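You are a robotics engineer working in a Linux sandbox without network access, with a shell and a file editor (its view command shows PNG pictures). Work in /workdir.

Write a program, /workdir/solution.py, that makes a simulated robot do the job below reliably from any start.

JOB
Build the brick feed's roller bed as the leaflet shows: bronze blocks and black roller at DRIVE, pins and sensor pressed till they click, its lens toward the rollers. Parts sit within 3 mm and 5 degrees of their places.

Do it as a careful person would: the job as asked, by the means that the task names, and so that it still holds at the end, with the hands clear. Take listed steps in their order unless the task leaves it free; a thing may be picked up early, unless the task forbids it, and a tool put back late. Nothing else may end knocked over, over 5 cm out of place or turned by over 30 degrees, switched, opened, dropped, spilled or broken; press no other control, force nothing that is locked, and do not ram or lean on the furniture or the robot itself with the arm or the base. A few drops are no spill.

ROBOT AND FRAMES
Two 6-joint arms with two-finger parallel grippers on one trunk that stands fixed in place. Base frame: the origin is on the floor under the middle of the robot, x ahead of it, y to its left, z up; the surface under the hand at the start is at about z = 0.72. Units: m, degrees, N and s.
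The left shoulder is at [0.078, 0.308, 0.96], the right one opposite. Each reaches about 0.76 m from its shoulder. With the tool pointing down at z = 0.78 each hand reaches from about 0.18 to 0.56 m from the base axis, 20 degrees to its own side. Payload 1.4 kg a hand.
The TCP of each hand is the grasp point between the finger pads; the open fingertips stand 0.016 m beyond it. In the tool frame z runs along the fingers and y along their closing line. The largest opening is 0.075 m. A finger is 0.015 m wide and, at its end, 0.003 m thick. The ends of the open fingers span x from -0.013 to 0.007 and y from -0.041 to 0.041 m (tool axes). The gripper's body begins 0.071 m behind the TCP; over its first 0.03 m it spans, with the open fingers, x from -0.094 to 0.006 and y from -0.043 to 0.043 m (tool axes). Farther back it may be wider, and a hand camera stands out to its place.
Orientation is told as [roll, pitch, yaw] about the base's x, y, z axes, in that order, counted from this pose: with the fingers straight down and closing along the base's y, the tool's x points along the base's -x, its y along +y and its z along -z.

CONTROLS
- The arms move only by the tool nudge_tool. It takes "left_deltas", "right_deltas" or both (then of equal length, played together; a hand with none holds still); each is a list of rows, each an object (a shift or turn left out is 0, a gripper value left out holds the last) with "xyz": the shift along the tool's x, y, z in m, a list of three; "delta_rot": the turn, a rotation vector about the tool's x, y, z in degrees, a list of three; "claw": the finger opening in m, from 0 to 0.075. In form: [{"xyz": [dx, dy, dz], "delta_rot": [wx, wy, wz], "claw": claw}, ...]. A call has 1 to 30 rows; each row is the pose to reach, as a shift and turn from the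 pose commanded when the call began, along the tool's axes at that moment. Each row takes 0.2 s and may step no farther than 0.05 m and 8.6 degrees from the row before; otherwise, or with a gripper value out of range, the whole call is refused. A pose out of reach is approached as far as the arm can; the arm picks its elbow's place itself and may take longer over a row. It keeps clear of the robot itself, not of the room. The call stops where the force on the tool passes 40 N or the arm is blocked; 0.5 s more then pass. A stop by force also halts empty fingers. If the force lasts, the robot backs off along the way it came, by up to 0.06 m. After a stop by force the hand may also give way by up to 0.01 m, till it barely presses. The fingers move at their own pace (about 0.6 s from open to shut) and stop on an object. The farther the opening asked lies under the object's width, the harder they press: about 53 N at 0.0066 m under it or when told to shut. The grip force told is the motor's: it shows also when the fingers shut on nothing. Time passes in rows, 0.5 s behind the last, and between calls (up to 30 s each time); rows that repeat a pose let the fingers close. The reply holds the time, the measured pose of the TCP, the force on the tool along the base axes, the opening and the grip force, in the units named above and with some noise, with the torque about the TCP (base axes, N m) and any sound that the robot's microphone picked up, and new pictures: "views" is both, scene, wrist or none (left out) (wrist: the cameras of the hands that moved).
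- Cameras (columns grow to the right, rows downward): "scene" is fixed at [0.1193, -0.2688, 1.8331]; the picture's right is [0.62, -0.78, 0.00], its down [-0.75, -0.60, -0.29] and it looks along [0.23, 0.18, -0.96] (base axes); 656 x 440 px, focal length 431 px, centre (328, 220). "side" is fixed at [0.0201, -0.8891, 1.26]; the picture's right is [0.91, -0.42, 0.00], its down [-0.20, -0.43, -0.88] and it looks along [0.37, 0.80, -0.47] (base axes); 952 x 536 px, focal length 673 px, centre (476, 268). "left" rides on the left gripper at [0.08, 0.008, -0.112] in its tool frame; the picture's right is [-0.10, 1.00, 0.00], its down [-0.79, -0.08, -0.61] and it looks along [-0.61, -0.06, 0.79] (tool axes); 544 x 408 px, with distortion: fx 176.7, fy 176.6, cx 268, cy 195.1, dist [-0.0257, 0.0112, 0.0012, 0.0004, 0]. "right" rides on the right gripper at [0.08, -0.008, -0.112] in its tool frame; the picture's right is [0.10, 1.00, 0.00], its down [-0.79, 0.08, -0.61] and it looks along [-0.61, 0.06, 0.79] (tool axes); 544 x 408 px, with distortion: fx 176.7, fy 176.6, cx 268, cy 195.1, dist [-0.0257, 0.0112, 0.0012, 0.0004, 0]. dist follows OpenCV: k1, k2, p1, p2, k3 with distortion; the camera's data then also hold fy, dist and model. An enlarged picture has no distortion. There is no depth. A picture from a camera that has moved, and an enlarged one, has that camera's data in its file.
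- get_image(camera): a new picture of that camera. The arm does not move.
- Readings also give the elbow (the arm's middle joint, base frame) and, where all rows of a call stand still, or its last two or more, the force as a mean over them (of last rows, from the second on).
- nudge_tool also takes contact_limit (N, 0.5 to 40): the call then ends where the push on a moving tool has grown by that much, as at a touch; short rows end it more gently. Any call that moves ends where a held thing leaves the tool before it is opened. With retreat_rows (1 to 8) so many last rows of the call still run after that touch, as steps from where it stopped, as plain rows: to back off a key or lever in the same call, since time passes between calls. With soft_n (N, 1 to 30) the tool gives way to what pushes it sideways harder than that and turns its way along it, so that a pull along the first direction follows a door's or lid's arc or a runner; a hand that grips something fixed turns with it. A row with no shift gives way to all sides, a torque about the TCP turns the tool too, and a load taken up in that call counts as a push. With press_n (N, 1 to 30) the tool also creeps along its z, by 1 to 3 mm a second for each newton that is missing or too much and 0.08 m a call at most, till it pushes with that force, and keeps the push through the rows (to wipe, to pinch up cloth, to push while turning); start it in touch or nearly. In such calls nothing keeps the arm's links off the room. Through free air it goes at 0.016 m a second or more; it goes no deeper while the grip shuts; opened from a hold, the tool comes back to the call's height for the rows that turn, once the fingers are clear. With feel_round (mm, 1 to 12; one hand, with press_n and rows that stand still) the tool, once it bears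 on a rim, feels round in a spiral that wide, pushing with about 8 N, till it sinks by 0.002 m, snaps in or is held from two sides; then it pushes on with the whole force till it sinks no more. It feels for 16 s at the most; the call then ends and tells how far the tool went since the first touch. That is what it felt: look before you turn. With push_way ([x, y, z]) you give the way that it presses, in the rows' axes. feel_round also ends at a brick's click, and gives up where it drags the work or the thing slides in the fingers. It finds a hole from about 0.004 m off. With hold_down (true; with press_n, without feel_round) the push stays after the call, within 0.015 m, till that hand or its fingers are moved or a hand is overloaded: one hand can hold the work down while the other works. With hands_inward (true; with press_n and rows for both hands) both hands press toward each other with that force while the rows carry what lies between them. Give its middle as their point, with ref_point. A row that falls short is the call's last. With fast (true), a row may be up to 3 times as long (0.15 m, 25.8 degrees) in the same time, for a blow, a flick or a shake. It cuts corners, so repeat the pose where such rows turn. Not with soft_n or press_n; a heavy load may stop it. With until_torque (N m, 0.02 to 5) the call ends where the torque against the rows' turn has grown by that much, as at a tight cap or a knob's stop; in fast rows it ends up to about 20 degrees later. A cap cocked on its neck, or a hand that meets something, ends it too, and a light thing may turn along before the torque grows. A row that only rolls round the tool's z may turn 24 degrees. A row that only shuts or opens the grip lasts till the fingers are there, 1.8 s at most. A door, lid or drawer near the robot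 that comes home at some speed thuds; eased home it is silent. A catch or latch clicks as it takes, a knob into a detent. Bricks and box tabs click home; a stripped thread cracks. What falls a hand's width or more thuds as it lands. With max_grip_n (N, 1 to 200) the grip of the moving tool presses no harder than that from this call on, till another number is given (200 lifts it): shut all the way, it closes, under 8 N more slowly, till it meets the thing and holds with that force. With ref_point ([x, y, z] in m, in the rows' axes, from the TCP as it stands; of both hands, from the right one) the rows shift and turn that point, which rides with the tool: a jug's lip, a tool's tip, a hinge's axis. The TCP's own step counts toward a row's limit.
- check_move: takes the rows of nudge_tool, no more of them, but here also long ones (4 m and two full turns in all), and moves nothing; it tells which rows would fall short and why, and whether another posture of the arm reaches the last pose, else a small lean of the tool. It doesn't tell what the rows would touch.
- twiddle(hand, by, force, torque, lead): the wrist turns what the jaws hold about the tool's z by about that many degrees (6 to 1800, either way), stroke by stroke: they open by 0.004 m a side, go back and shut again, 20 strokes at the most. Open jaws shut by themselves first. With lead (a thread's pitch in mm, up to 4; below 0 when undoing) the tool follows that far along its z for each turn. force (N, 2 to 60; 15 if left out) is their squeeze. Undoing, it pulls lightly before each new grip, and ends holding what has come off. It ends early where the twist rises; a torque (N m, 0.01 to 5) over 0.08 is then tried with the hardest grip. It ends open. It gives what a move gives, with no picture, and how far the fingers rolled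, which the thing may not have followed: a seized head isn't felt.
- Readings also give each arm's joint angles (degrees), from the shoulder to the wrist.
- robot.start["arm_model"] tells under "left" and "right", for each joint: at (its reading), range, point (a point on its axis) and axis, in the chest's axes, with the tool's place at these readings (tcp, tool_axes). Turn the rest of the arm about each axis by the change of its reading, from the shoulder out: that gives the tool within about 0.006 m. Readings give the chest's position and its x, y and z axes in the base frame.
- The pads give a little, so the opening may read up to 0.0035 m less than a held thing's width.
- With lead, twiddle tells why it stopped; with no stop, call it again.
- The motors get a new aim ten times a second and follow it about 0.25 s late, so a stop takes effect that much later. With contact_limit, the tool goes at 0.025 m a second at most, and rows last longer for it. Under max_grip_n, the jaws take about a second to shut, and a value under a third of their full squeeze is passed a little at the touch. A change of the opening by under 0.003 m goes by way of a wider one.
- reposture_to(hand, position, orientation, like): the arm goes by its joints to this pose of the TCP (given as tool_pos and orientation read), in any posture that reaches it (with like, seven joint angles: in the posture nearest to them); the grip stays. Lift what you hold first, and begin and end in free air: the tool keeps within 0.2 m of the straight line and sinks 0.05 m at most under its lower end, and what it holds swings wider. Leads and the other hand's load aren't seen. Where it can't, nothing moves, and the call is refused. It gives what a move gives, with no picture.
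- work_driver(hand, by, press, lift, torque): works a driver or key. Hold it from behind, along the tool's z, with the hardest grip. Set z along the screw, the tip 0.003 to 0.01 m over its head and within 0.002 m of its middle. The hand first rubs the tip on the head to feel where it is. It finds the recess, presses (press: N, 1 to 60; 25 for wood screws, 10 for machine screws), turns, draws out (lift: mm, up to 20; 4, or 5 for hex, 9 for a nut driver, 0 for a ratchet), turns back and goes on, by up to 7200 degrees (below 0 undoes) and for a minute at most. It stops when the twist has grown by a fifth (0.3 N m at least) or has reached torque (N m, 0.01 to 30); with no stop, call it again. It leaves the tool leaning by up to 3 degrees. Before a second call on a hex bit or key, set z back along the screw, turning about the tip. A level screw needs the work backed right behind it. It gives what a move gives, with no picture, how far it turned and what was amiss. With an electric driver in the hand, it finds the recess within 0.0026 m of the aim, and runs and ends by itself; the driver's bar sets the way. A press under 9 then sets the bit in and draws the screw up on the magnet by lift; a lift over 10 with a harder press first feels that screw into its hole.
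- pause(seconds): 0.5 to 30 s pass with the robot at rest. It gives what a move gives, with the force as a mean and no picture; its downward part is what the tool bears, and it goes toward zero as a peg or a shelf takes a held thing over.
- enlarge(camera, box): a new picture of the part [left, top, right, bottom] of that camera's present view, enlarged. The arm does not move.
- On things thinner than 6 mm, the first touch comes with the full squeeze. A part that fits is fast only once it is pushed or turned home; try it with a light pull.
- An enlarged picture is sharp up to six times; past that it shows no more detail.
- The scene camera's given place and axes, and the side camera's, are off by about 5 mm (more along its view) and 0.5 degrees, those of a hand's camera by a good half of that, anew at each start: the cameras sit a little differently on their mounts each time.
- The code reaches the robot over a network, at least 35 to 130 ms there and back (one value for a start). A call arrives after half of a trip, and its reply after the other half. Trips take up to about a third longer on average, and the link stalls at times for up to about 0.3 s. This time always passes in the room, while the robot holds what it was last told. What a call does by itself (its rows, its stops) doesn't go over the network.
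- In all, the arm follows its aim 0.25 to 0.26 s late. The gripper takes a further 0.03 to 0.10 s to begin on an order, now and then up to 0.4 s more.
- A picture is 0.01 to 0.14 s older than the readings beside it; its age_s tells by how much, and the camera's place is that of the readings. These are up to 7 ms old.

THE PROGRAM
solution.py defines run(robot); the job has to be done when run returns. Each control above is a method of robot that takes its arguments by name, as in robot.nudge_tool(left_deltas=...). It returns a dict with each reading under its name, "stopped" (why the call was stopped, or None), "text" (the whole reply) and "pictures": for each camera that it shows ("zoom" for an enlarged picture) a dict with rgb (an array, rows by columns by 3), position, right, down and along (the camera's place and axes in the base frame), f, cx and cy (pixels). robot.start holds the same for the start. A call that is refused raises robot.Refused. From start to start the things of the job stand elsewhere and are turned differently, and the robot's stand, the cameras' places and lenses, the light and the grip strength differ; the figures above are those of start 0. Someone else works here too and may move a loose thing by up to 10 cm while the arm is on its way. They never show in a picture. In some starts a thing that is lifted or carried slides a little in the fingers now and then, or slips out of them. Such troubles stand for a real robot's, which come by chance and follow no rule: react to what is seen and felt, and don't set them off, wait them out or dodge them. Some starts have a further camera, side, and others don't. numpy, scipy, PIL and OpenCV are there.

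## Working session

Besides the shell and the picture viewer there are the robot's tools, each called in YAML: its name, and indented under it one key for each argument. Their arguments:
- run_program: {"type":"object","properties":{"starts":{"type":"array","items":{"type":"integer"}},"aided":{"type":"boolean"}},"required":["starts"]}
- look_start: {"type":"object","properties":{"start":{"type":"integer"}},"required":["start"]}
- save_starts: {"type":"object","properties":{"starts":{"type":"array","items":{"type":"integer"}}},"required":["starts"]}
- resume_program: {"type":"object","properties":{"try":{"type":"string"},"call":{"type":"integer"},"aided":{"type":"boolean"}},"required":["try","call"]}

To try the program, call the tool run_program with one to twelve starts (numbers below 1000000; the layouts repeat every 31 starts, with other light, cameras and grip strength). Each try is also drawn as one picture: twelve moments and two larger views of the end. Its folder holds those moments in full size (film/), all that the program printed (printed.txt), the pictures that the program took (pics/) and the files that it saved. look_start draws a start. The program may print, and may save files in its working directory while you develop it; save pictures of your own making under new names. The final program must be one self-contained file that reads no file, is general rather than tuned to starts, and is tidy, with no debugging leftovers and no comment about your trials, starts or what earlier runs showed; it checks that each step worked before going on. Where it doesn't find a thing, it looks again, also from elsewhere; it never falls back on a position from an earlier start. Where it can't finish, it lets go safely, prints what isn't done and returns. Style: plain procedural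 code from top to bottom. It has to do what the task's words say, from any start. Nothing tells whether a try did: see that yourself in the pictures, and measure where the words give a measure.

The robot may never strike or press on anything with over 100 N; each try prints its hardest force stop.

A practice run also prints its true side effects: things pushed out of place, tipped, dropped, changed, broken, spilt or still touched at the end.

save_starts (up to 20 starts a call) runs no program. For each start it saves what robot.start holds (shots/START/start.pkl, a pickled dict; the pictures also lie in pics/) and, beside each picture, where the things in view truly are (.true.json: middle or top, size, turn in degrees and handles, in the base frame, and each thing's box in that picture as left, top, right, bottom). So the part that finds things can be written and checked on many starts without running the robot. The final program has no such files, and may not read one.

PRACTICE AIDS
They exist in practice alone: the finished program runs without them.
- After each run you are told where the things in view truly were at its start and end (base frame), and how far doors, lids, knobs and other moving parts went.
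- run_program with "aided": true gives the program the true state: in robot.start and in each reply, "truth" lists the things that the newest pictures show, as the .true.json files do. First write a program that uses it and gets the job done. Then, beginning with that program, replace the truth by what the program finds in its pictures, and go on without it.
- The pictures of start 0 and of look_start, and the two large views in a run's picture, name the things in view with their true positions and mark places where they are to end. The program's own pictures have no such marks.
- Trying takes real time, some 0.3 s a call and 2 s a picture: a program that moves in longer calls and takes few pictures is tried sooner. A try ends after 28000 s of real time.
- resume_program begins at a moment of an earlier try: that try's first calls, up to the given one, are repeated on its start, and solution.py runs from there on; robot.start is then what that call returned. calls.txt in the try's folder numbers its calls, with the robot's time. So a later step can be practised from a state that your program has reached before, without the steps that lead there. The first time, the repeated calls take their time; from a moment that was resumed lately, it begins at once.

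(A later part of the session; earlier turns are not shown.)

```bash
cd /workdir; wc -l src/*.py; cat b.sh; cat src/geo.py src/see.py
```

```text
   56 src/arm.py
  125 src/geo.py
   59 src/hooks.py
  268 src/job.py
  226 src/motion.py
  145 src/plan.py
   70 src/room.py
   98 src/scene.py
  202 src/see.py
  211 src/survey.py
   88 src/things.py
 1548 total
#!/bin/sh
# b.sh [state file|-] [extra.py] : development build
cd /workdir; cat src/geo.py src/see.py src/arm.py src/things.py src/survey.py src/room.py src/motion.py src/scene.py src/plan.py src/job.py $2 src/hooks.py > solution.py
if [ -f "$1" ]; then echo "RESUME='$(base64 -w0 $1)'; RESUME_CALL=$(basename $1 .z | tr -d a-z)" >> solution.py; else echo "RESUME=None" >> solution.py; fi
python -m py_compile solution.py
import itertools

import cv2
import numpy as np
from scipy.spatial import ConvexHull
from scipy.spatial.transform import Rotation

MM = 0.001
DEG = np.pi / 180
EX, EY, EZ = np.eye(3)


# ------------------------------------------------------------------ poses

def pose(position=(0, 0, 0), axes=np.eye(3)):
    T = np.eye(4)
    T[:3, :3], T[:3, 3] = axes, position
    return T


def turn(axis, degrees):
    return pose(axes=Rotation.from_rotvec(np.asarray(axis, float) * degrees * DEG).as_matrix())


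def shift(x=0.0, y=0.0, z=0.0):
    """A shift given in millimetres."""
    return pose(np.array([x, y, z], float) * MM)


def inverse(T):
    return pose(-T[:3, :3].T @ T[:3, 3], T[:3, :3].T)


def carry(T, points):
    return np.asarray(points) @ T[:3, :3].T + T[:3, 3]


def twist_pose(twist):
    return pose(twist[:3], Rotation.from_rotvec(twist[3:]).as_matrix())


def pose_twist(T):
    return np.r_[T[:3, 3], Rotation.from_matrix(T[:3, :3]).as_rotvec()]


def unit(v):
    return v / (np.linalg.norm(v, axis=-1, keepdims=True) + 1e-12)


# ------------------------------------------------------------------ shapes (in millimetres)

def box(x, y, z):
    return np.array(list(itertools.product(x, y, z)), float)


def rod(profile, axis=2, at=(0, 0, 0), sides=24):
    """A turned piece from (place along the axis, radius) pairs."""
    a = np.arange(sides) * 2 * np.pi / sides
    points = np.vstack([np.c_[r * np.cos(a), r * np.sin(a), np.full(sides, h)] for h, r in profile])
    return np.roll(points, axis + 1, axis=1) + at


def ring(x, y, z, radius, sides=12):
    a = np.arange(sides + 1) * 2 * np.pi / sides
    return np.c_[x + radius * np.cos(a), y + radius * np.sin(a), np.full(sides + 1, z)]


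def depth_in(shape, points):
    """Distance of points from each convex piece of a shape; below zero inside."""
    return np.maximum.reduceat(points @ shape["planes"][:, :3].T + shape["planes"][:, 3], shape["first"], axis=1)


def make_shape(pieces, lines=(), step=2.0, edges=True):
    """Convex pieces and drawn lines, with sample points along every edge that can show."""
    planes, first, rows = [], [], []
    for piece in pieces:
        hull = ConvexHull(piece * MM)
        first.append(sum(map(len, planes)))
        planes.append(hull.equations[np.unique(np.round(hull.equations, 5), axis=0, return_index=True)[1]])
        for face, others in enumerate(hull.neighbors if edges else ()):
            for corner, other in enumerate(others):
                n1, n2 = hull.equations[face, :3], hull.equations[other, :3]
                if other > face and n1 @ n2 < 0.9999:
                    rows.append((*hull.points[np.delete(hull.simplices[face], corner)], n1, n2, False))
    for line in lines:
        rows += [(a * MM, b * MM, EZ, EZ, True) for a, b in zip(line[:-1], line[1:])]
    shape = {"planes": np.vstack(planes), "first": np.array(first), "pieces": [p * MM for p in pieces]}
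    corners = np.vstack(shape["pieces"])
    shape["middle"] = (corners.min(0) + corners.max(0)) / 2
    shape["radius"] = np.linalg.norm(corners - shape["middle"], axis=1).max()
    if not edges:
        return shape
    samples = []
    for a, b, n1, n2, drawn in rows:
        count = max(1, int(np.linalg.norm(b - a) / (step * MM)))
        samples += [np.r_[a + (b - a) * (k + 0.5) / count, unit(b - a), n1, n2, drawn] for k in range(count)]
    s = np.array(samples)
    points, tangent, n1, n2, drawn = s[:, :3], s[:, 3:6], s[:, 6:9], s[:, 9:12], s[:, 12] > 0
    rounded = (n1 * n2).sum(1) > np.cos(33 * DEG)
    across = np.cross(tangent, n1)
    filled = sum(depth_in(shape, points + 0.2 * MM * (np.cos(a) * n1 + np.sin(a) * across)).min(1) < 0
                 for a in (np.arange(16) + 0.31) * np.pi / 8)
    keep = drawn | np.where(rounded, filled <= 8, (filled != 8) & (filled < 15))
    shape.update(points=points[keep], tangent=tangent[keep], n1=n1[keep], n2=n2[keep], rounded=(rounded & ~drawn)[keep])
    return shape


def hidden(eye, points, things):
    """Which points one of the (shape, pose) things hides from the eye."""
    out = np.zeros(len(points), bool)
    for shape, T in things:
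        back = inverse(T)
        e, p = carry(back, eye), carry(back, points)
        way = unit(e - p)
        to_middle = shape["middle"] - p
        near = np.flatnonzero(~out & (np.linalg.norm(np.cross(to_middle, way), axis=1) < shape["radius"]))
        if not len(near):
            continue
        normal, offset = shape["planes"][:, :3], shape["planes"][:, 3] + 0.05 * MM
        gap, rate = (p[near] + 0.4 * MM * way[near]) @ normal.T + offset, (e - p[near]) @ normal.T
        t = -gap / np.where(np.abs(rate) < 1e-12, 1e-12, rate)
        enter = np.maximum.reduceat(np.where(rate < 0, t, 0), shape["first"], axis=1)
        leave = np.minimum.reduceat(np.where(rate >= 0, t, 1), shape["first"], axis=1)
        out[near] = (np.maximum(enter, 0) < np.minimum(leave, 1)).any(1)
    return out


# ------------------------------------------------------------------ pictures

def camera_pose(picture):
    u, _, vt = np.linalg.svd(np.c_[picture["right"], picture["down"], picture["along"]])
    return pose(picture["position"], u @ vt)


def make_view(picture, T=None):
    """A picture with the pose T that its camera is believed to have."""
    return {"rgb": picture["rgb"], "T": camera_pose(picture) if T is None else T, "dist": picture.get("dist"),
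            "f": np.array([picture["f"], picture.get("fy", picture["f"])]),
            "c": np.array([picture["cx"], picture["cy"]]) - 0.5, "memo": {}}


def project(view, points):
    q = carry(inverse(view["T"]), points)
    xy = q[..., :2] / np.maximum(q[..., 2:], 1e-3)
    if view["dist"] is not None:
        k1, k2, p1, p2 = view["dist"][:4]
        x, y = np.moveaxis(np.clip(xy, -3, 3), -1, 0)
        r2 = x * x + y * y
        radial = 1 + k1 * r2 + k2 * r2 * r2
        xy = np.stack([x * radial + 2 * p1 * x * y + p2 * (r2 + 2 * x * x),
                       y * radial + p1 * (r2 + 2 * y * y) + 2 * p2 * x * y], -1)
    return xy * view["f"] + view["c"]


def on_level(view, pixels, z):
    """Where the rays through pixels of an undistorted view meet the level z."""
    xy = (np.asarray(pixels, float) - view["c"]) / view["f"]
    rays = np.concatenate([xy, np.ones_like(xy[..., :1])], -1) @ view["T"][:3, :3].T
    return view["T"][:3, 3] + rays * (z - view["T"][2, 3]) / rays[..., 2:]


def in_view(view, uv, margin=3):
    h, w = view["rgb"].shape[:2]
    return (uv[..., 0] > margin) & (uv[..., 0] < w - 1 - margin) & (uv[..., 1] > margin) & (uv[..., 1] < h - 1 - margin)


def sample(image, uv):
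    uv = uv.astype(np.float32)
    return cv2.remap(image, uv[..., 0], uv[..., 1], cv2.INTER_LINEAR, borderMode=cv2.BORDER_REPLICATE)


def tones(view):
    """The picture on a scale where dark and bright edges weigh alike."""
    if "tones" not in view["memo"]:
        view["memo"]["tones"] = 100 * np.log(cv2.GaussianBlur(view["rgb"].astype(np.float32), (0, 0), 0.7) + 60)
    return view["memo"]["tones"]


def edge_distances(view):
    """For each of 12 directions, how far each pixel is from an edge that runs that way."""
    if "edges" not in view["memo"]:
        image = tones(view)
        gx, gy = cv2.Sobel(image, cv2.CV_32F, 1, 0) / 8, cv2.Sobel(image, cv2.CV_32F, 0, 1) / 8
        angle = 0.5 * np.arctan2(2 * (gx * gy).mean(2), (gx * gx - gy * gy).mean(2))
        size = np.sqrt((gx * gx + gy * gy).mean(2))
        floor = max(1.2, 2.6 * np.median(size))
        thin = cv2.Canny((50 * size * np.cos(angle)).astype(np.int16), (50 * size * np.sin(angle)).astype(np.int16),
                         50 * floor, 75 * floor, L2gradient=True) > 0
        maps = [cv2.distanceTransform((~(thin & (np.abs(np.sin(angle - k * np.pi / 12)) < 0.29))).astype(np.uint8),
                                      cv2.DIST_L2, 3) for k in range(12)]
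        view["memo"]["edges"] = np.minimum(np.array(maps), 100)
        view["memo"]["floor"] = floor
    return view["memo"]["edges"]


def outline(view, shape, T, others, most=600):
    """The visible edge points of a shape at T: their indices, pixels, picture normals and pixel motion per twist."""
    eye = view["T"][:3, 3]
    to_eye = carry(inverse(T), eye) - shape["points"]
    show = ~shape["rounded"] | ((to_eye * shape["n1"]).sum(1) * (to_eye * shape["n2"]).sum(1) < 0)
    show &= np.abs((unit(to_eye) * shape["tangent"]).sum(1)) < 0.97
    world = carry(T, shape["points"])
    show &= in_view(view, project(view, world)) & ((world - eye) @ view["T"][:3, 2] > 0.02)
    index = np.flatnonzero(show)
    if len(index) > 3 * most:
        index = np.sort(np.random.default_rng(0).choice(index, 3 * most, replace=False))
    index = index[~hidden(eye, world[index], [(shape, T)] + list(others))]
    index = index[np.linspace(0, len(index) - 1, min(most, len(index))).astype(int)]
    local, world = shape["points"][index], world[index]
    uv = project(view, world)
    slope = np.stack([(project(view, world + 1e-4 * axis) - uv) / 1e-4 for axis in T[:3, :3].T], -1)
    along = unit(np.einsum("nij,nj->ni", slope, shape["tangent"][index]))
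    return {"index": index, "uv": uv, "normal": np.c_[-along[:, 1], along[:, 0]], "local": local,
            "motion": np.concatenate([slope, np.cross(local[:, None, :], slope)], 2)}


def edge_offsets(view, line, reach):
    """Offsets and strengths of the edges found along each normal of an outline."""
    edge_distances(view)
    steps = np.arange(-reach - 1, reach + 1.1, 0.5)
    normal = line["normal"]
    grid = line["uv"][:, None, :] + steps[None, :, None] * normal[:, None, :]
    along = np.c_[normal[:, 1], -normal[:, 0]][:, None, :]
    profile = sum(sample(tones(view), grid + k * along) for k in (-1.0, 0.0, 1.0)) / 3
    size = np.sqrt(((profile[:, 2:] - profile[:, :-2]) ** 2).mean(2))
    a, b, c = size[:, :-2], size[:, 1:-1], size[:, 2:]
    peak = (b >= a) & (b > c) & (b > view["memo"]["floor"])
    offset = steps[2:-2] + 0.25 * (a - c) / np.minimum(a - 2 * b + c, -1e-6) * peak
    return offset, peak * b / (b + 4)


def search_pose(view, shape, T, spread, others, rng, count=1500):
    """A coarse search round T, among twists of covariance spread, for the pose whose edges lie on the picture's."""
    maps = edge_distances(view)
    line = outline(view, shape, T, others, 260)
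    if len(line["uv"]) < 12:
        return T
    root = np.linalg.cholesky(spread + 1e-14 * np.eye(6))
    way = np.round(np.arctan2(line["normal"][:, 1], line["normal"][:, 0]) / (np.pi / 12)).astype(int) % 12
    reach = np.einsum("nij,jk->nik", line["motion"], root)
    size = np.sqrt((reach ** 2).sum((1, 2)).mean())
    h, w = maps.shape[1:]
    tries = rng.normal(size=(count, 6)) * 1.2
    tries[0] = 0
    metric = np.einsum("nij,nik->jk", reach, reach) / len(reach)
    values, axes = np.linalg.eigh(metric)
    width = max(size / 3, 1.5)
    while True:
        twists = tries @ root.T
        moved = line["local"] @ Rotation.from_rotvec(twists[:, 3:]).as_matrix().transpose(0, 2, 1) + twists[:, None, :3]
        uv = np.round(project(view, carry(T, moved))).astype(int)
        gap = maps[way, np.clip(uv[..., 1], 0, h - 1), np.clip(uv[..., 0], 0, w - 1)]
        score = (in_view(view, uv, 0) / (1 + (gap / width) ** 2)).mean(1) - 0.003 * (tries ** 2).sum(1)
        order = np.argsort(-score)
        if width <= 1.5:
            return T @ twist_pose(twists[order[0]])
        best = tries[order[:count // 25]]
        width = max(width * 0.7, 1.49)
        jitter = rng.normal(size=(count, 6)) * np.minimum(0.45, 0.8 * width / np.sqrt(np.maximum(values, 1e-9))) @ axes.T
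        jitter[:len(best)] = 0
        tries = np.tile(best, (25, 1)) + jitter


def refine_pose(views, shape, T, centre, spread, others, widths=(2.5, 1.5, 1.0, 0.7)):
    """Pulls the edges of a shape onto those of the views. Gives the pose, its covariance and the share of edges met."""
    prior = np.linalg.inv(spread + 1e-14 * np.eye(6))
    share, cover = 0.0, spread
    for width in widths:
        lines = [(view, outline(view, shape, T, others)) for view in views]
        lines = [(view, line) for view, line in lines if len(line["uv"]) > 5]
        if not lines:
            return T, spread, 0.0
        J = np.vstack([np.einsum("ni,nij->nj", line["normal"], line["motion"]) for _, line in lines])
        offset, strength = map(np.vstack, zip(*[edge_offsets(view, line, int(3 * width) + 1) for view, line in lines]))
        back, step = pose_twist(inverse(T) @ centre), np.zeros(6)
        for _ in range(6):
            weight = strength * np.exp(-0.5 * ((offset - (J @ step)[:, None]) / width) ** 2)
            total = weight.sum(1)
            aim = (weight * offset).sum(1) / (total + 1e-9)
            trust = total / (total + 0.15) / width ** 2 * min(0.5, 40 / len(J) ** 0.85)
            cover = np.linalg.inv(J.T @ (J * trust[:, None]) + prior)
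            step = cover @ (J.T @ (trust * aim) + prior @ back)
        T = T @ twist_pose(step)
        share = float((total > 0.15).mean())
    return T, cover, share


def locate(view, shape, T, spread, others=(), rounds=2):
    """The pose of a shape that is expected at T, as the best of a few searches."""
    found = [refine_pose([view], shape, T, T, spread, others)]
    for seed in range(rounds):
        start = search_pose(view, shape, T, spread, others, np.random.default_rng(seed))
        found.append(refine_pose([view], shape, start, T, spread, others))
    prior = np.linalg.inv(spread + 1e-14 * np.eye(6))
    away = [pose_twist(inverse(T) @ f[0]) for f in found]
    return found[int(np.argmax([f[2] - 0.002 * a @ prior @ a for f, a in zip(found, away)]))]


def spread_of(mm, degrees):
    return np.diag(np.r_[np.broadcast_to(mm, 3) * MM, np.broadcast_to(degrees, 3) * DEG] ** 2)


def spread_in(spread, source, target):
    """A covariance of twists at the pose source, told at the pose target."""
    T = inverse(target) @ source
    R = T[:3, :3]
    A = np.block([[R, np.cross(T[:3, 3], R.T).T], [np.zeros((3, 3)), R]])
    return A @ spread @ A.T


def stitch(tiles):
    """One view from enlarged pictures of a camera that stood still."""
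    views = [make_view(tile) for tile in tiles]
    T, f = views[0]["T"], views[0]["f"]
    maps = [np.diag([*f, 1]) @ T[:3, :3].T @ v["T"][:3, :3] @ np.linalg.inv([[v["f"][0], 0, v["c"][0]], [0, v["f"][1], v["c"][1]], [0, 0, 1]])
            for v in views]
    h, w = views[0]["rgb"].shape[:2]
    corners = np.vstack([cv2.perspectiveTransform(np.float64([[(0, 0), (w - 1, h - 1)]]), H)[0] for H in maps])
    low = corners.min(0)
    size = tuple(np.ceil(corners.max(0) - low).astype(int))
    inside = np.pad(np.ones((h - 4, w - 4), np.float32), 2)
    total, weight = 0.0, 1e-6
    for v, H in zip(views, maps):
        H = np.array([[1, 0, -low[0]], [0, 1, -low[1]], [0, 0, 1]]) @ H
        share = cv2.warpPerspective(inside, H, size)[..., None]
        total, weight = total + share * cv2.warpPerspective(v["rgb"], H, size, flags=cv2.INTER_CUBIC), weight + share
    return {"rgb": np.round(total / weight).astype(np.uint8), "T": T, "f": f, "c": -low, "dist": None, "memo": {}}
```

```bash
cd /workdir; cat src/arm.py src/things.py src/room.py
```

```text
# ------------------------------------------------------------------ the arms' geometry (joint angles in degrees)

SIDE = {"left": 1, "right": -1}
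DOWN = np.diag([-1.0, 1.0, -1.0])
LOWEST = np.array([-100, -60, 14, -86, 8, -114])
HIGHEST = np.array([100, 110, 165, 86, 172, 114])
UPPER_ARM, FOREARM = 0.264, np.hypot(0.245, 0.06)


def chain(hand, q):
    """The tool's pose, the Jacobian per degree and the weight's torque on each joint."""
    s = SIDE[hand]
    points = np.c_[[0.06, 0.08, 0.08, 0.325, 0.325, 0.325], np.full(6, 0.3 * s), [0.92, 0.96, 1.224, 1.284, 1.21, 1.17]]
    axes = np.array([-s * EZ, EY, EY, EY, s * EX, s * EZ])
    T = np.eye(4)
    for k, angle in enumerate(q - np.array([0, 0, 90, 90, 90, 0])):
        step = pose(points[k]) @ turn(axes[k], angle) @ pose(-points[k])
        points[k], axes[k], T = carry(T, points[k]), T[:3, :3] @ axes[k], T @ step
    T = T @ pose((0.281, 0.3 * s, 1.0437), DOWN)
    masses = [(1, points[1:3].mean(0), 1.2), (2, points[2:4].mean(0), 1.0), (3, points[4], 0.45), (5, carry(T, (-0.04, 0, -0.1)), 0.9)]
    weight = [sum(np.cross(c - points[j], -9.8 * m * EZ) @ axes[j] for k, c, m in masses if k >= j) for j in range(6)]
    return T, np.vstack([np.cross(axes, T[:3, 3] - points).T, axes.T]) * DEG, np.array(weight)


def joints_for(hand, T):
    """The joint angles for one or many tool poses, and how much longer the arm could stretch."""
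    s = SIDE[hand]
    x, z = T[..., :3, 0], T[..., :3, 2]
    w = T[..., :3, 3] - 0.1663 * z - 0.044 * x - (0.06, 0.3 * s, 0.96)
    swing = np.arctan2(w[..., 1], w[..., 0])
    out = np.stack([np.cos(swing), np.sin(swing), 0 * swing], -1)
    aside = np.arcsin(np.clip(np.cross(out, z)[..., 2], -1, 1))
    pitch = np.arctan2((z * out).sum(-1), z[..., 2]) % (2 * np.pi)
    r, h = (w * out).sum(-1) - 0.02 - 0.074 * np.sin(pitch), w[..., 2] - 0.074 * np.cos(pitch)
    span = np.hypot(r, h)
    bend = np.arccos(np.clip((span ** 2 - UPPER_ARM ** 2 - FOREARM ** 2) / (2 * UPPER_ARM * FOREARM), -1, 1))
    shoulder = np.arctan2(r, h) - np.arctan2(FOREARM * np.sin(bend), UPPER_ARM + FOREARM * np.cos(bend))
    elbow = bend + np.arctan2(0.06, 0.245)
    x0 = np.cos(pitch)[..., None] * out - np.sin(pitch)[..., None] * EZ
    roll = np.arctan2((x * np.cross(z, x0)).sum(-1), (x * x0).sum(-1))
    q = np.stack([-s * swing, shoulder, elbow, pitch - shoulder - elbow, np.pi / 2 + s * aside, -s * roll], -1)
    return q / DEG, UPPER_ARM + FOREARM - span


def read_pose(reading, hand):
    return pose(reading[hand + "_tool_pos"], Rotation.from_euler("xyz", reading[hand + "_orientation"], degrees=True).as_matrix() @ DOWN)


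def read_joints(reading, hand):
    """The joint readings, with their rounding evened out by the finer reading of the tool's place."""
    q = np.delete(reading[hand + "_joint angles"], 2)
    T, J, _ = chain(hand, q)
    J = J[:3] / MM
    return q + J.T @ np.linalg.solve(J @ J.T + 4 * np.eye(3), (reading[hand + "_tool_pos"] - T[:3, 3]) / MM)


# ------------------------------------------------------------------ the frame and the parts

BENCH = 0.72
WALL_TOP = 54.0


def frame_shape():
    pieces = [box((-82, 82), (-135, 135), (0, 4)), box((76, 118), (-14, 14), (0, 47.5)), box((88.6, 115.4), (-13.4, 13.4), (47.5, 58.3))]
    holes = []
    for x in (-70, 70):
        wall = (x - 5.9, x + 5.9)
        pieces.append(box(wall, (-135, 135), (4, 28)))
        for a, b in ((-135, -102.45), (-77.55, -42.45), (-17.55, 17.55), (42.45, 77.55), (102.45, 135)):
            pieces.append(np.vstack([box(wall, (a, b), (28, WALL_TOP - 1.9)),
                                     box(wall, (a + 1.4 * (a > -135), b - 1.4 * (b < 135)), (WALL_TOP,))]))
        for side in (-1, 1):
            holes.append(ring(x, 122 * side, WALL_TOP, 3.5))
            pieces.append(rod([(WALL_TOP, 2.8), (59, 2.8), (62, 1.5)], at=(x, 60 * side, 0), sides=12))
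    return make_shape(pieces, holes)


def block_shape():
    pieces = [box((-4.4, 4.4), (-9.25, 9.25), (-13, -0.6))]
    for side in (-1, 1):
        for end, across in ((12.05, (-6.4, 6.4)), (15, (6.4, 9.25)), (15, (-9.25, -6.4))):
            pieces.append(np.vstack([box((4.4 * side, end * side), across, (-13, 9.5)), box((6.1 * side, end * side), across, (13,))]))
    return make_shape(pieces, step=1.0)


def roller_shape(pulley):
    pieces = [rod([(-59.5, 15.5), (-57, 18), (57, 18), (59.5, 15.5)], 0, sides=36),
              rod([(-83, 4), (-59.5, 4)], 0, sides=16), rod([(59.5, 4), (83, 4)], 0, sides=16)]
    return make_shape(pieces + [rod([(83, 14), (95, 14)], 0)] * pulley)


FRAME = frame_shape()
BLOCK = block_shape()
BAR = make_shape([box((-135, 135), (-8, 8), (-5, 5))], [ring(x, 0, z, 3.4) for x in (-122, -60, 60, 122) for z in (-5, 5)])
PIN = make_shape([rod([(-8.6, 8), (5.4, 8), (8.6, 6.6)]), rod([(-8.6, 2.75), (-24.8, 2.75), (-28.6, 1.55)], sides=12)], step=1.0)
SENSOR = make_shape([box((-10, 10), (-10, 10), (-20, 20)), rod([(10, 5), (13, 5)], 0, (0, 0, 12))], step=1.0)
HOLDER = make_shape([box((-84.5, 84.5), (-11.5, 11.5), (-11, 11))])

UPRIGHT, OVER = np.eye(4), turn(EX, 180)
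ON_FACE, ON_END = turn(EX, 90), turn(EY, 90)
BLOCK_RESTS = [UPRIGHT, OVER, ON_FACE, ON_END]

# For each kind: its shape, the colours of its pieces, the ways it can rest, how many there are, its half width
# and how high its wooden stand holds it (mm).
KINDS = {
    "holder": dict(shape=HOLDER, colours=["wood"], rests=[UPRIGHT], count=1, half=11),
    "drive roller": dict(shape=roller_shape(1), colours=["black", "steel", "steel", "bronze"], rests=[UPRIGHT], count=1, half=18, stand=2),
    "steel roller": dict(shape=roller_shape(0), colours=["steel"] * 3, rests=[UPRIGHT], count=3, half=18, stand=2),
    "bar": dict(shape=BAR, colours=["yellow"], rests=[UPRIGHT], count=2, half=8, stand=8),
    "sensor": dict(shape=SENSOR, colours=["black", "red"], rests=[UPRIGHT, OVER, ON_FACE, inverse(ON_FACE), inverse(ON_END)], count=1, half=10),
    "pin": dict(shape=PIN, colours=["red", "steel"], rests=[ON_END, UPRIGHT, OVER], count=4, half=8),
    "bronze block": dict(shape=BLOCK, colours=["bronze"] * 7, rests=BLOCK_RESTS, count=2, half=9),
    "nylon block": dict(shape=BLOCK, colours=["white"] * 7, rests=BLOCK_RESTS, count=6, half=9),
}


# How a kind can be held: the closing axis, the width there, and spots (place, how far the fingertips reach past it, cost).
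BLOCK_SPOTS = [((0, 0, 9), 6, 0.05), ((0, 0, 6), 6, 0), ((0, 0, -6), 6, 0.1), ((0, 0, 0), 3, 0.15)]
HOLDS = {
    "block": [(EX, 30, BLOCK_SPOTS), (EY, 18.5, BLOCK_SPOTS)],
    "roller": [(EY, 36, [((0, 0, 0), 9, 0), ((18, 0, 0), 9, 0.3), ((-18, 0, 0), 9, 0.3)])],
    "bar": [(EY, 16, [((x, 0, 0), depth, abs(x) / 150 + 0.1 * (depth < 3)) for x in (0, 20, -20, 60, -60) for depth in (4, 1.5)])],
    "pin": [(EY, 16, [((0, 0, 0), 5.5, 0), ((0, 0, 0), 3, 0.1), ((0, 0, 3), 3.5, 0.15)])],
    "sensor": [(EY, 20, [((0, 0, 9), 7, 0), ((0, 0, 13), 6, 0.1), ((0, 0, 0), 5, 0.15), ((0, 0, -10), 6, 0.1)])],
}


def family(name):
    return name.split()[-1]


def corners_of(shape, T):
    return carry(T, np.vstack(shape["pieces"]))


def resting(shape, T, level):
    """The pose T, raised or lowered until the shape stands on the level."""
    return pose(EZ * (level - corners_of(shape, T)[:, 2].min())) @ T


def solids(things):
    return [(thing["shape"], thing["T"]) for thing in things]


# ------------------------------------------------------------------ the hand's shape and the room it has

FINGER = [np.array([(x, y, z) for z, far, thick in rows for x in (7, far) for y in (0.5, 0.5 + thick)], float)
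          for rows in (((16, -6, 2.7), (-11.5, -35, 7.5)), ((-11.5, -35, 7.5), (-32, -55, 16)), ((-32, -55, 16), (-47, -100, 23), (-66, -100, 25)))]
PALM = [box((-104, 14), (-54, 54), (-94, -62)), rod([(-205, 42), (-94, 42)], at=(-44, 0, 0), sides=10),
        box((-135, -44), (-45, 45), (-215, -135)), box((0, 80), (-14, 14), (-135, -112))]
CAMERA = carry(turn(EY, -38), box(*[(-15.5, 15.5)] * 3)) + (88, 0, -121)
GRID_CORNER, GRID_SIZE = np.array([0.0, -0.85]), (1000, 1700)
MARGINS = (0, 1.5, 3, 5, 8)


def skin(piece, spacing):
    """Points on the edges and faces of a convex piece, its corners first."""
    rng, points = np.random.default_rng(0), [piece * MM, make_shape([piece], step=spacing)["points"]]
    for a, b, c in piece[ConvexHull(piece).simplices]:
        count = int(np.linalg.norm(np.cross(b - a, c - a)) / (5 * spacing ** 2))
        points.append(rng.dirichlet((1, 1, 1), count) @ np.array([a, b, c]) * MM)
    return np.vstack(points)


FINGER_SKIN = np.vstack([skin(piece, spacing) for piece, spacing in zip(FINGER, (4, 8, 14))])
BODY_SKIN = {hand: np.vstack([skin(piece, 22) for piece in PALM] + [skin(CAMERA + 8.5 * side * EY, 10)]) for hand, side in SIDE.items()}


def hand_points(hand, width):
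    finger = FINGER_SKIN + EY * width / 2 * MM
    return np.vstack([finger, finger * (1, -1, 1), BODY_SKIN[hand]])


def fingers_shape(width):
    return make_shape([(piece + EY * width / 2) * (1, side, 1) for piece in FINGER for side in (-1, 1)], edges=False)


def cells_of(points):
    return np.clip(((points[..., :2] - GRID_CORNER) / MM).astype(np.int32), 0, np.array(GRID_SIZE, np.int32) - 1)


def stamp(heights, shape, T):
    """Raises a height map (millimetres over the bench) to the top of a shape."""
    back = inverse(T)
    for piece, planes in zip(shape["pieces"], np.split(shape["planes"], shape["first"][1:])):
        cells = cells_of(carry(T, piece))
        window = tuple(slice(a, b + 1) for a, b in zip(cells.min(0), cells.max(0)))
        xy = (np.moveaxis(np.mgrid[window], 0, -1) + 0.5) * MM + GRID_CORNER
        a, b, c, d = (planes @ back).T
        level = -(xy[..., :1] * a + xy[..., 1:] * b + d) / np.where(np.abs(c) < 1e-6, 1e-6, c)
        top, bottom = level[..., c > -1e-6].min(-1), level[..., c <= -1e-6].max(-1)
        heights[window] = np.maximum(heights[window], np.where(top >= bottom, (top - BENCH) / MM, 0))


def obstacles(without=None):
    """Height maps of all that stands on the bench but one thing, grown by each of the margins."""
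    heights = WORLD["ground"].copy()
    for thing in WORLD["things"]:
        if thing is not without:
            stamp(heights, thing["shape"], thing["T"])
    grown = [cv2.dilate(heights, disc(margin)) for margin in MARGINS]
    return np.stack([h + np.where(h > 0, margin / 2, 1.0) for h, margin in zip(grown, MARGINS)], -1).astype(np.float32)


def headroom(maps, poses, points):
    """For each pose and each margin, how many millimetres the points stay above the obstacles."""
    out = []
    for chunk in np.array_split(np.float32(poses), 1 + len(poses) * len(points) // 400000):
        world = np.float32(points) @ chunk[:, :3, :3].transpose(0, 2, 1) + chunk[:, None, :3, 3]
        cells = cells_of(world)
        out.append((((world[..., 2:] - BENCH) / MM) - maps[cells[..., 0], cells[..., 1]]).min(1))
    return np.vstack(out)
```

```bash
cd /workdir; cat src/motion.py
```

```text
# ------------------------------------------------------------------ moving the arms

# Each arm has a model of where it truly is: six joint offsets, six more that hold only nearby, the sag of three
# joints under weight and the place of its foot. Every look at a known thing improves it.
ARMS = {}
FRICTION = np.array([0.15, 0.6, 0.25, 0.2, 0.22, 0.2])
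STIFFNESS = np.array([1.4, 1.4, 1.4, 0.175, 0.175, 0.175])
NEARBY = np.array([0.3, 0.15, 0.15, 0.15, 0.25, 0.25])
PARKED = np.array([-80.0, 4, 98, 78, 90, 0])


class Mishap(Exception):
    """A step did not go as planned."""


def joint_terms(weight):
    return np.hstack([np.eye(6), np.eye(6), np.diag(weight)[:, 1:4]])


def true_pose(hand, q=None):
    arm = ARMS[hand]
    q = arm["q"] if q is None else q
    return pose(arm["model"][15:] * MM) @ chain(hand, q + joint_terms(chain(hand, q)[2]) @ arm["model"][:15])[0]


def joints_to(hand, T):
    """The joint readings at which the tool is truly at T, or as near as the joints go."""
    model = ARMS[hand]["model"]
    q = true = joints_for(hand, pose(-model[15:] * MM) @ T)[0]
    for _ in range(2):
        q = true - joint_terms(chain(hand, q)[2]) @ model[:15]
    return np.clip(q, LOWEST + 1, HIGHEST - 1)


def take_reading(hand, reply):
    arm, q = ARMS[hand], read_joints(reply, hand)
    keep = np.exp(-np.abs(q - arm["q"]) / 20 - np.minimum(np.abs(q - arm["q"]), 0.5) * 0.4)
    fade = np.r_[np.ones(6), keep, np.ones(6)]
    arm["model"] *= fade
    arm["doubt"] = arm["doubt"] * np.outer(fade, fade) + np.diag(np.r_[np.zeros(6), NEARBY ** 2 * (1 - keep ** 2), np.zeros(6)])
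    arm.update(q=q, read=read_pose(reply, hand), width=reply[hand + "_width"] / MM, force=np.array(reply[hand + "_force"]))


def command(robot, hand, q):
    """Sends an arm in free air to the joint angles q, which also settles what pose it is commanded to."""
    T = chain(hand, q)[0]
    angles = Rotation.from_matrix(T[:3, :3] @ DOWN).as_euler("xyz", degrees=True)
    take_reading(hand, robot.reposture_to(hand=hand, position=T[:3, 3].tolist(), orientation=angles.tolist(), like=np.insert(q, 2, 0).tolist()))
    ARMS[hand]["aim"] = q


def drive(robot, hand, path, claw=None, **options):
    """Plays a path of commanded joint angles. A stop is a mishap unless the options ask for one."""
    arm = ARMS[hand]
    for first in range(0, len(path), 30):
        back, rows = inverse(chain(hand, arm["aim"])[0]), []
        for q in path[first:first + 30]:
            twist = pose_twist(back @ chain(hand, q)[0])
            rows.append({"xyz": twist[:3].tolist(), "delta_rot": (twist[3:] / DEG).tolist(), **({} if claw is None else {"claw": claw * MM})})
        reply = robot.nudge_tool(**{hand + "_deltas": rows}, **options)
        take_reading(hand, reply)
        arm["aim"] = arm["q"] if reply["stopped"] else q
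        if reply["stopped"] and not options:
            raise Mishap(reply["stopped"])
    return reply


def between(hand, a, b, pace=1.0):
    """Rows from the joint angles a to b."""
    J = chain(hand, (a + b) / 2)[1]
    count = 1 + int(max(np.abs(J[:3] * (b - a)).sum(1).max() / 0.035, np.linalg.norm(J[3:] @ (b - a)) / DEG / 6, np.abs(b - a).max() / 5) / pace)
    return [a + (b - a) * (k + 1) / count for k in range(count)]


def straight(hand, a, b):
    """Joint angles along the straight way from the tool pose a to b."""
    twist = pose_twist(inverse(a) @ b)
    count = 1 + int(np.linalg.norm(twist[:3]) / 0.02)
    return [joints_to(hand, a @ twist_pose(twist * (k + 1) / count)) for k in range(count)]


def follow(robot, hand, stops, pace=1.0, claw=None, **options):
    """Moves through joint readings, with the commands running ahead by the droop and the friction."""
    arm = ARMS[hand]
    path, before = [arm["aim"]], arm["q"]
    for q in stops:
        lead = FRICTION * np.clip((q - before) / 0.15, -1, 1)
        path += between(hand, path[-1], np.clip(q + arm["droop"] + lead, LOWEST, HIGHEST), pace)
        before = q
    start = arm["q"]
    reply = drive(robot, hand, path[1:] + path[-1:], claw, **options)
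    if not reply["stopped"]:
        lag = arm["aim"] - arm["q"]
        moved = (np.abs(arm["q"] - start) > 0.1) & (np.abs(lead) >= FRICTION)
        arm["droop"] = np.where(moved, (arm["droop"] + lag - lead) / 2, np.clip(arm["droop"], lag - FRICTION, lag + FRICTION))
    return reply


def glide(robot, hand, T, pace=0.5, claw=None, **options):
    return follow(robot, hand, straight(hand, true_pose(hand), T), pace, claw, **options)


def settle(robot, hand, T, within, tries=5):
    """Brings the tool to a pose close by, to within so many millimetres along the base's axes."""
    for _ in range(tries):
        miss = pose_twist(inverse(T) @ true_pose(hand))
        if np.all(np.abs(T[:3, :3] @ miss[:3]) < np.array(within) * MM) and np.linalg.norm(miss[3:]) < 1.2 * DEG:
            return True
        glide(robot, hand, T)
    return False


def bear(robot, hand, T, force, point, rows=4):
    """Commands the tool beyond the pose T, so far that it pushes with a force at a point of the tool."""
    arm, q = ARMS[hand], joints_to(hand, T)
    torque = chain(hand, q)[1].T / DEG @ np.r_[force, np.cross(T[:3, :3] @ point, force)]
    give = torque / STIFFNESS
    lead = FRICTION * np.clip((q + give - arm["q"]) / 0.3, -1, 1)
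    aim = np.clip(q + arm["droop"] + give + lead, LOWEST, HIGHEST)
    rows = max(rows, len(between(hand, arm["aim"], aim, 0.4)))
    return drive(robot, hand, list(np.linspace(arm["aim"], aim, rows + 1)[1:]) + [aim])


def ease(robot, hand):
    """Takes the push off a tool, so that it stays where it is."""
    arm = ARMS[hand]
    drive(robot, hand, between(hand, arm["aim"], arm["q"] + arm["droop"], 0.3))


def raised(T, millimetres):
    return pose(EZ * millimetres * MM) @ T


def travel(robot, hand, T, claw=None):
    """Goes to a tool pose, as low as keeps the hand and its load well clear of everything."""
    arm, start = ARMS[hand], true_pose(hand)
    points = hand_points(hand, max(arm["width"], claw or 0))
    if arm["held"]:
        points = np.vstack([points, carry(arm["grip"], arm["held"]["shape"]["points"][::7])])
    maps = obstacles(arm["held"])
    for level in range(40, 320, 20):
        a, b = (raised(end, max(0, level - (end[2, 3] - BENCH) / MM)) for end in (start, T))
        qa, qb = joints_to(hand, a), joints_to(hand, b)
        if headroom(maps, np.array([true_pose(hand, q) for q in [qa] + between(hand, qa, qb, 0.5)]), points)[:, -1].min() > 14:
            break
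    up, down = straight(hand, start, a), straight(hand, b, T)
    follow(robot, hand, up + [qa, qb, qb] + down, claw=claw)


def squeeze(robot, hand, claw, **options):
    drive(robot, hand, [ARMS[hand]["aim"]] * 2, claw, **options)


def park(robot, hand):
    if np.abs(ARMS[hand]["q"] - PARKED).max() > 6:
        travel(robot, hand, true_pose(hand, PARKED))


# ------------------------------------------------------------------ looking with a hand's camera

TIPS = make_shape([box((-1, 1), (-1, 1), (-300, -299))], step=0.6, lines=[
    np.array([(-32, 38, -20), (-5.9, 38, 16), (6.9, 38, 16), (6.9, 40.6, 16), (6.9, 45.5, -11.5), (6.9, 51.1, -25)]) * (1, side, 1) for side in (-1, 1)])


def close_view(robot, hand, point, size):
    """An enlarged view of a hand's camera, about size millimetres wide at a point."""
    arm = ARMS[hand]
    wide = dict(arm["lens"], T=true_pose(hand) @ arm["mount"])
    full = np.array(wide["rgb"].shape[1::-1])
    half = full / 2 * np.clip(size * MM * wide["f"][0] / np.linalg.norm(point - wide["T"][:3, 3]) / full[0], 1 / 6, 0.6)
    middle = np.clip(project(wide, point), half, full - half)
    picture = robot.enlarge(camera=hand, box=[int(v) for v in (*(middle - half), *(middle + half))])["pictures"]["zoom"]
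    return make_view(picture, wide["T"] @ inverse(arm["read"] @ arm["told mount"]) @ camera_pose(picture))


def sway(hand, T):
    """How the terms of an arm's model move a thing that its camera sees at T."""
    arm = ARMS[hand]
    _, J, weight = chain(hand, arm["q"])
    J = np.hstack([J @ joint_terms(weight), np.eye(6, 3) * MM])
    lever = T[:3, 3] - true_pose(hand)[:3, 3]
    return np.vstack([T[:3, :3].T @ (J[:3] + np.cross(J[3:].T, lever).T), T[:3, :3].T @ J[3:]])


def in_the_way(hand, but):
    """What may hide a thing from a hand's camera."""
    arm, tool = ARMS[hand], true_pose(hand)
    if arm["held"]:
        arm["held"]["T"] = tool @ arm["grip"]
    return solids(thing for thing in WORLD["things"] if thing is not but) + [(fingers_shape(arm["width"] - 1.5), tool)]


def sight(hand, view, thing, spread, least=0.6, rounds=2):
    """Finds a thing in a view of a hand's camera and corrects both its pose and the arm's model. False if it isn't there."""
    arm, T = ARMS[hand], thing["T"]
    H = sway(hand, T)
    whole = H @ arm["doubt"] @ H.T + spread
    seen, cover, share = locate(view, thing["shape"], T, whole, in_the_way(hand, thing), rounds)
    if share < least:
        return False
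    gain, before = arm["doubt"] @ H.T @ np.linalg.inv(whole), true_pose(hand)
    arm["model"] -= gain @ pose_twist(inverse(T) @ seen)
    arm["doubt"] -= gain @ (whole - cover) @ gain.T
    moved = true_pose(hand) @ inverse(before)
    view["T"] = moved @ view["T"]
    if thing["kind"] != "frame":
        thing["T"] = moved @ seen
    return True


def wake(robot, hand):
    """Parks an arm and finds how its camera sits, by the open fingertips in its view."""
    q = read_joints(robot.start, hand)
    doubt = np.diag(np.r_[np.full(6, 2.0), NEARBY, np.full(3, 0.08), np.full(3, 10.0)] ** 2)
    arm = ARMS[hand] = {"q": q, "droop": np.zeros(6), "model": np.zeros(18), "doubt": doubt, "held": None}
    command(robot, hand, np.r_[-10, PARKED[1:]])
    picture = drive(robot, hand, [arm["aim"]] * 4, 75, views="wrist")["pictures"][hand]
    arm["lens"] = make_view(picture)
    arm["mount"] = arm["told mount"] = inverse(arm["read"]) @ camera_pose(picture)
    tool = true_pose(hand)
    seen, _, share = locate(close_view(robot, hand, tool[:3, 3], 125), TIPS, tool, spread_of(3, 0.25), rounds=4)
    if share > 0.5:
        arm["mount"] = inverse(seen) @ tool @ arm["mount"]
    drive(robot, hand, between(hand, arm["aim"], PARKED))
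```

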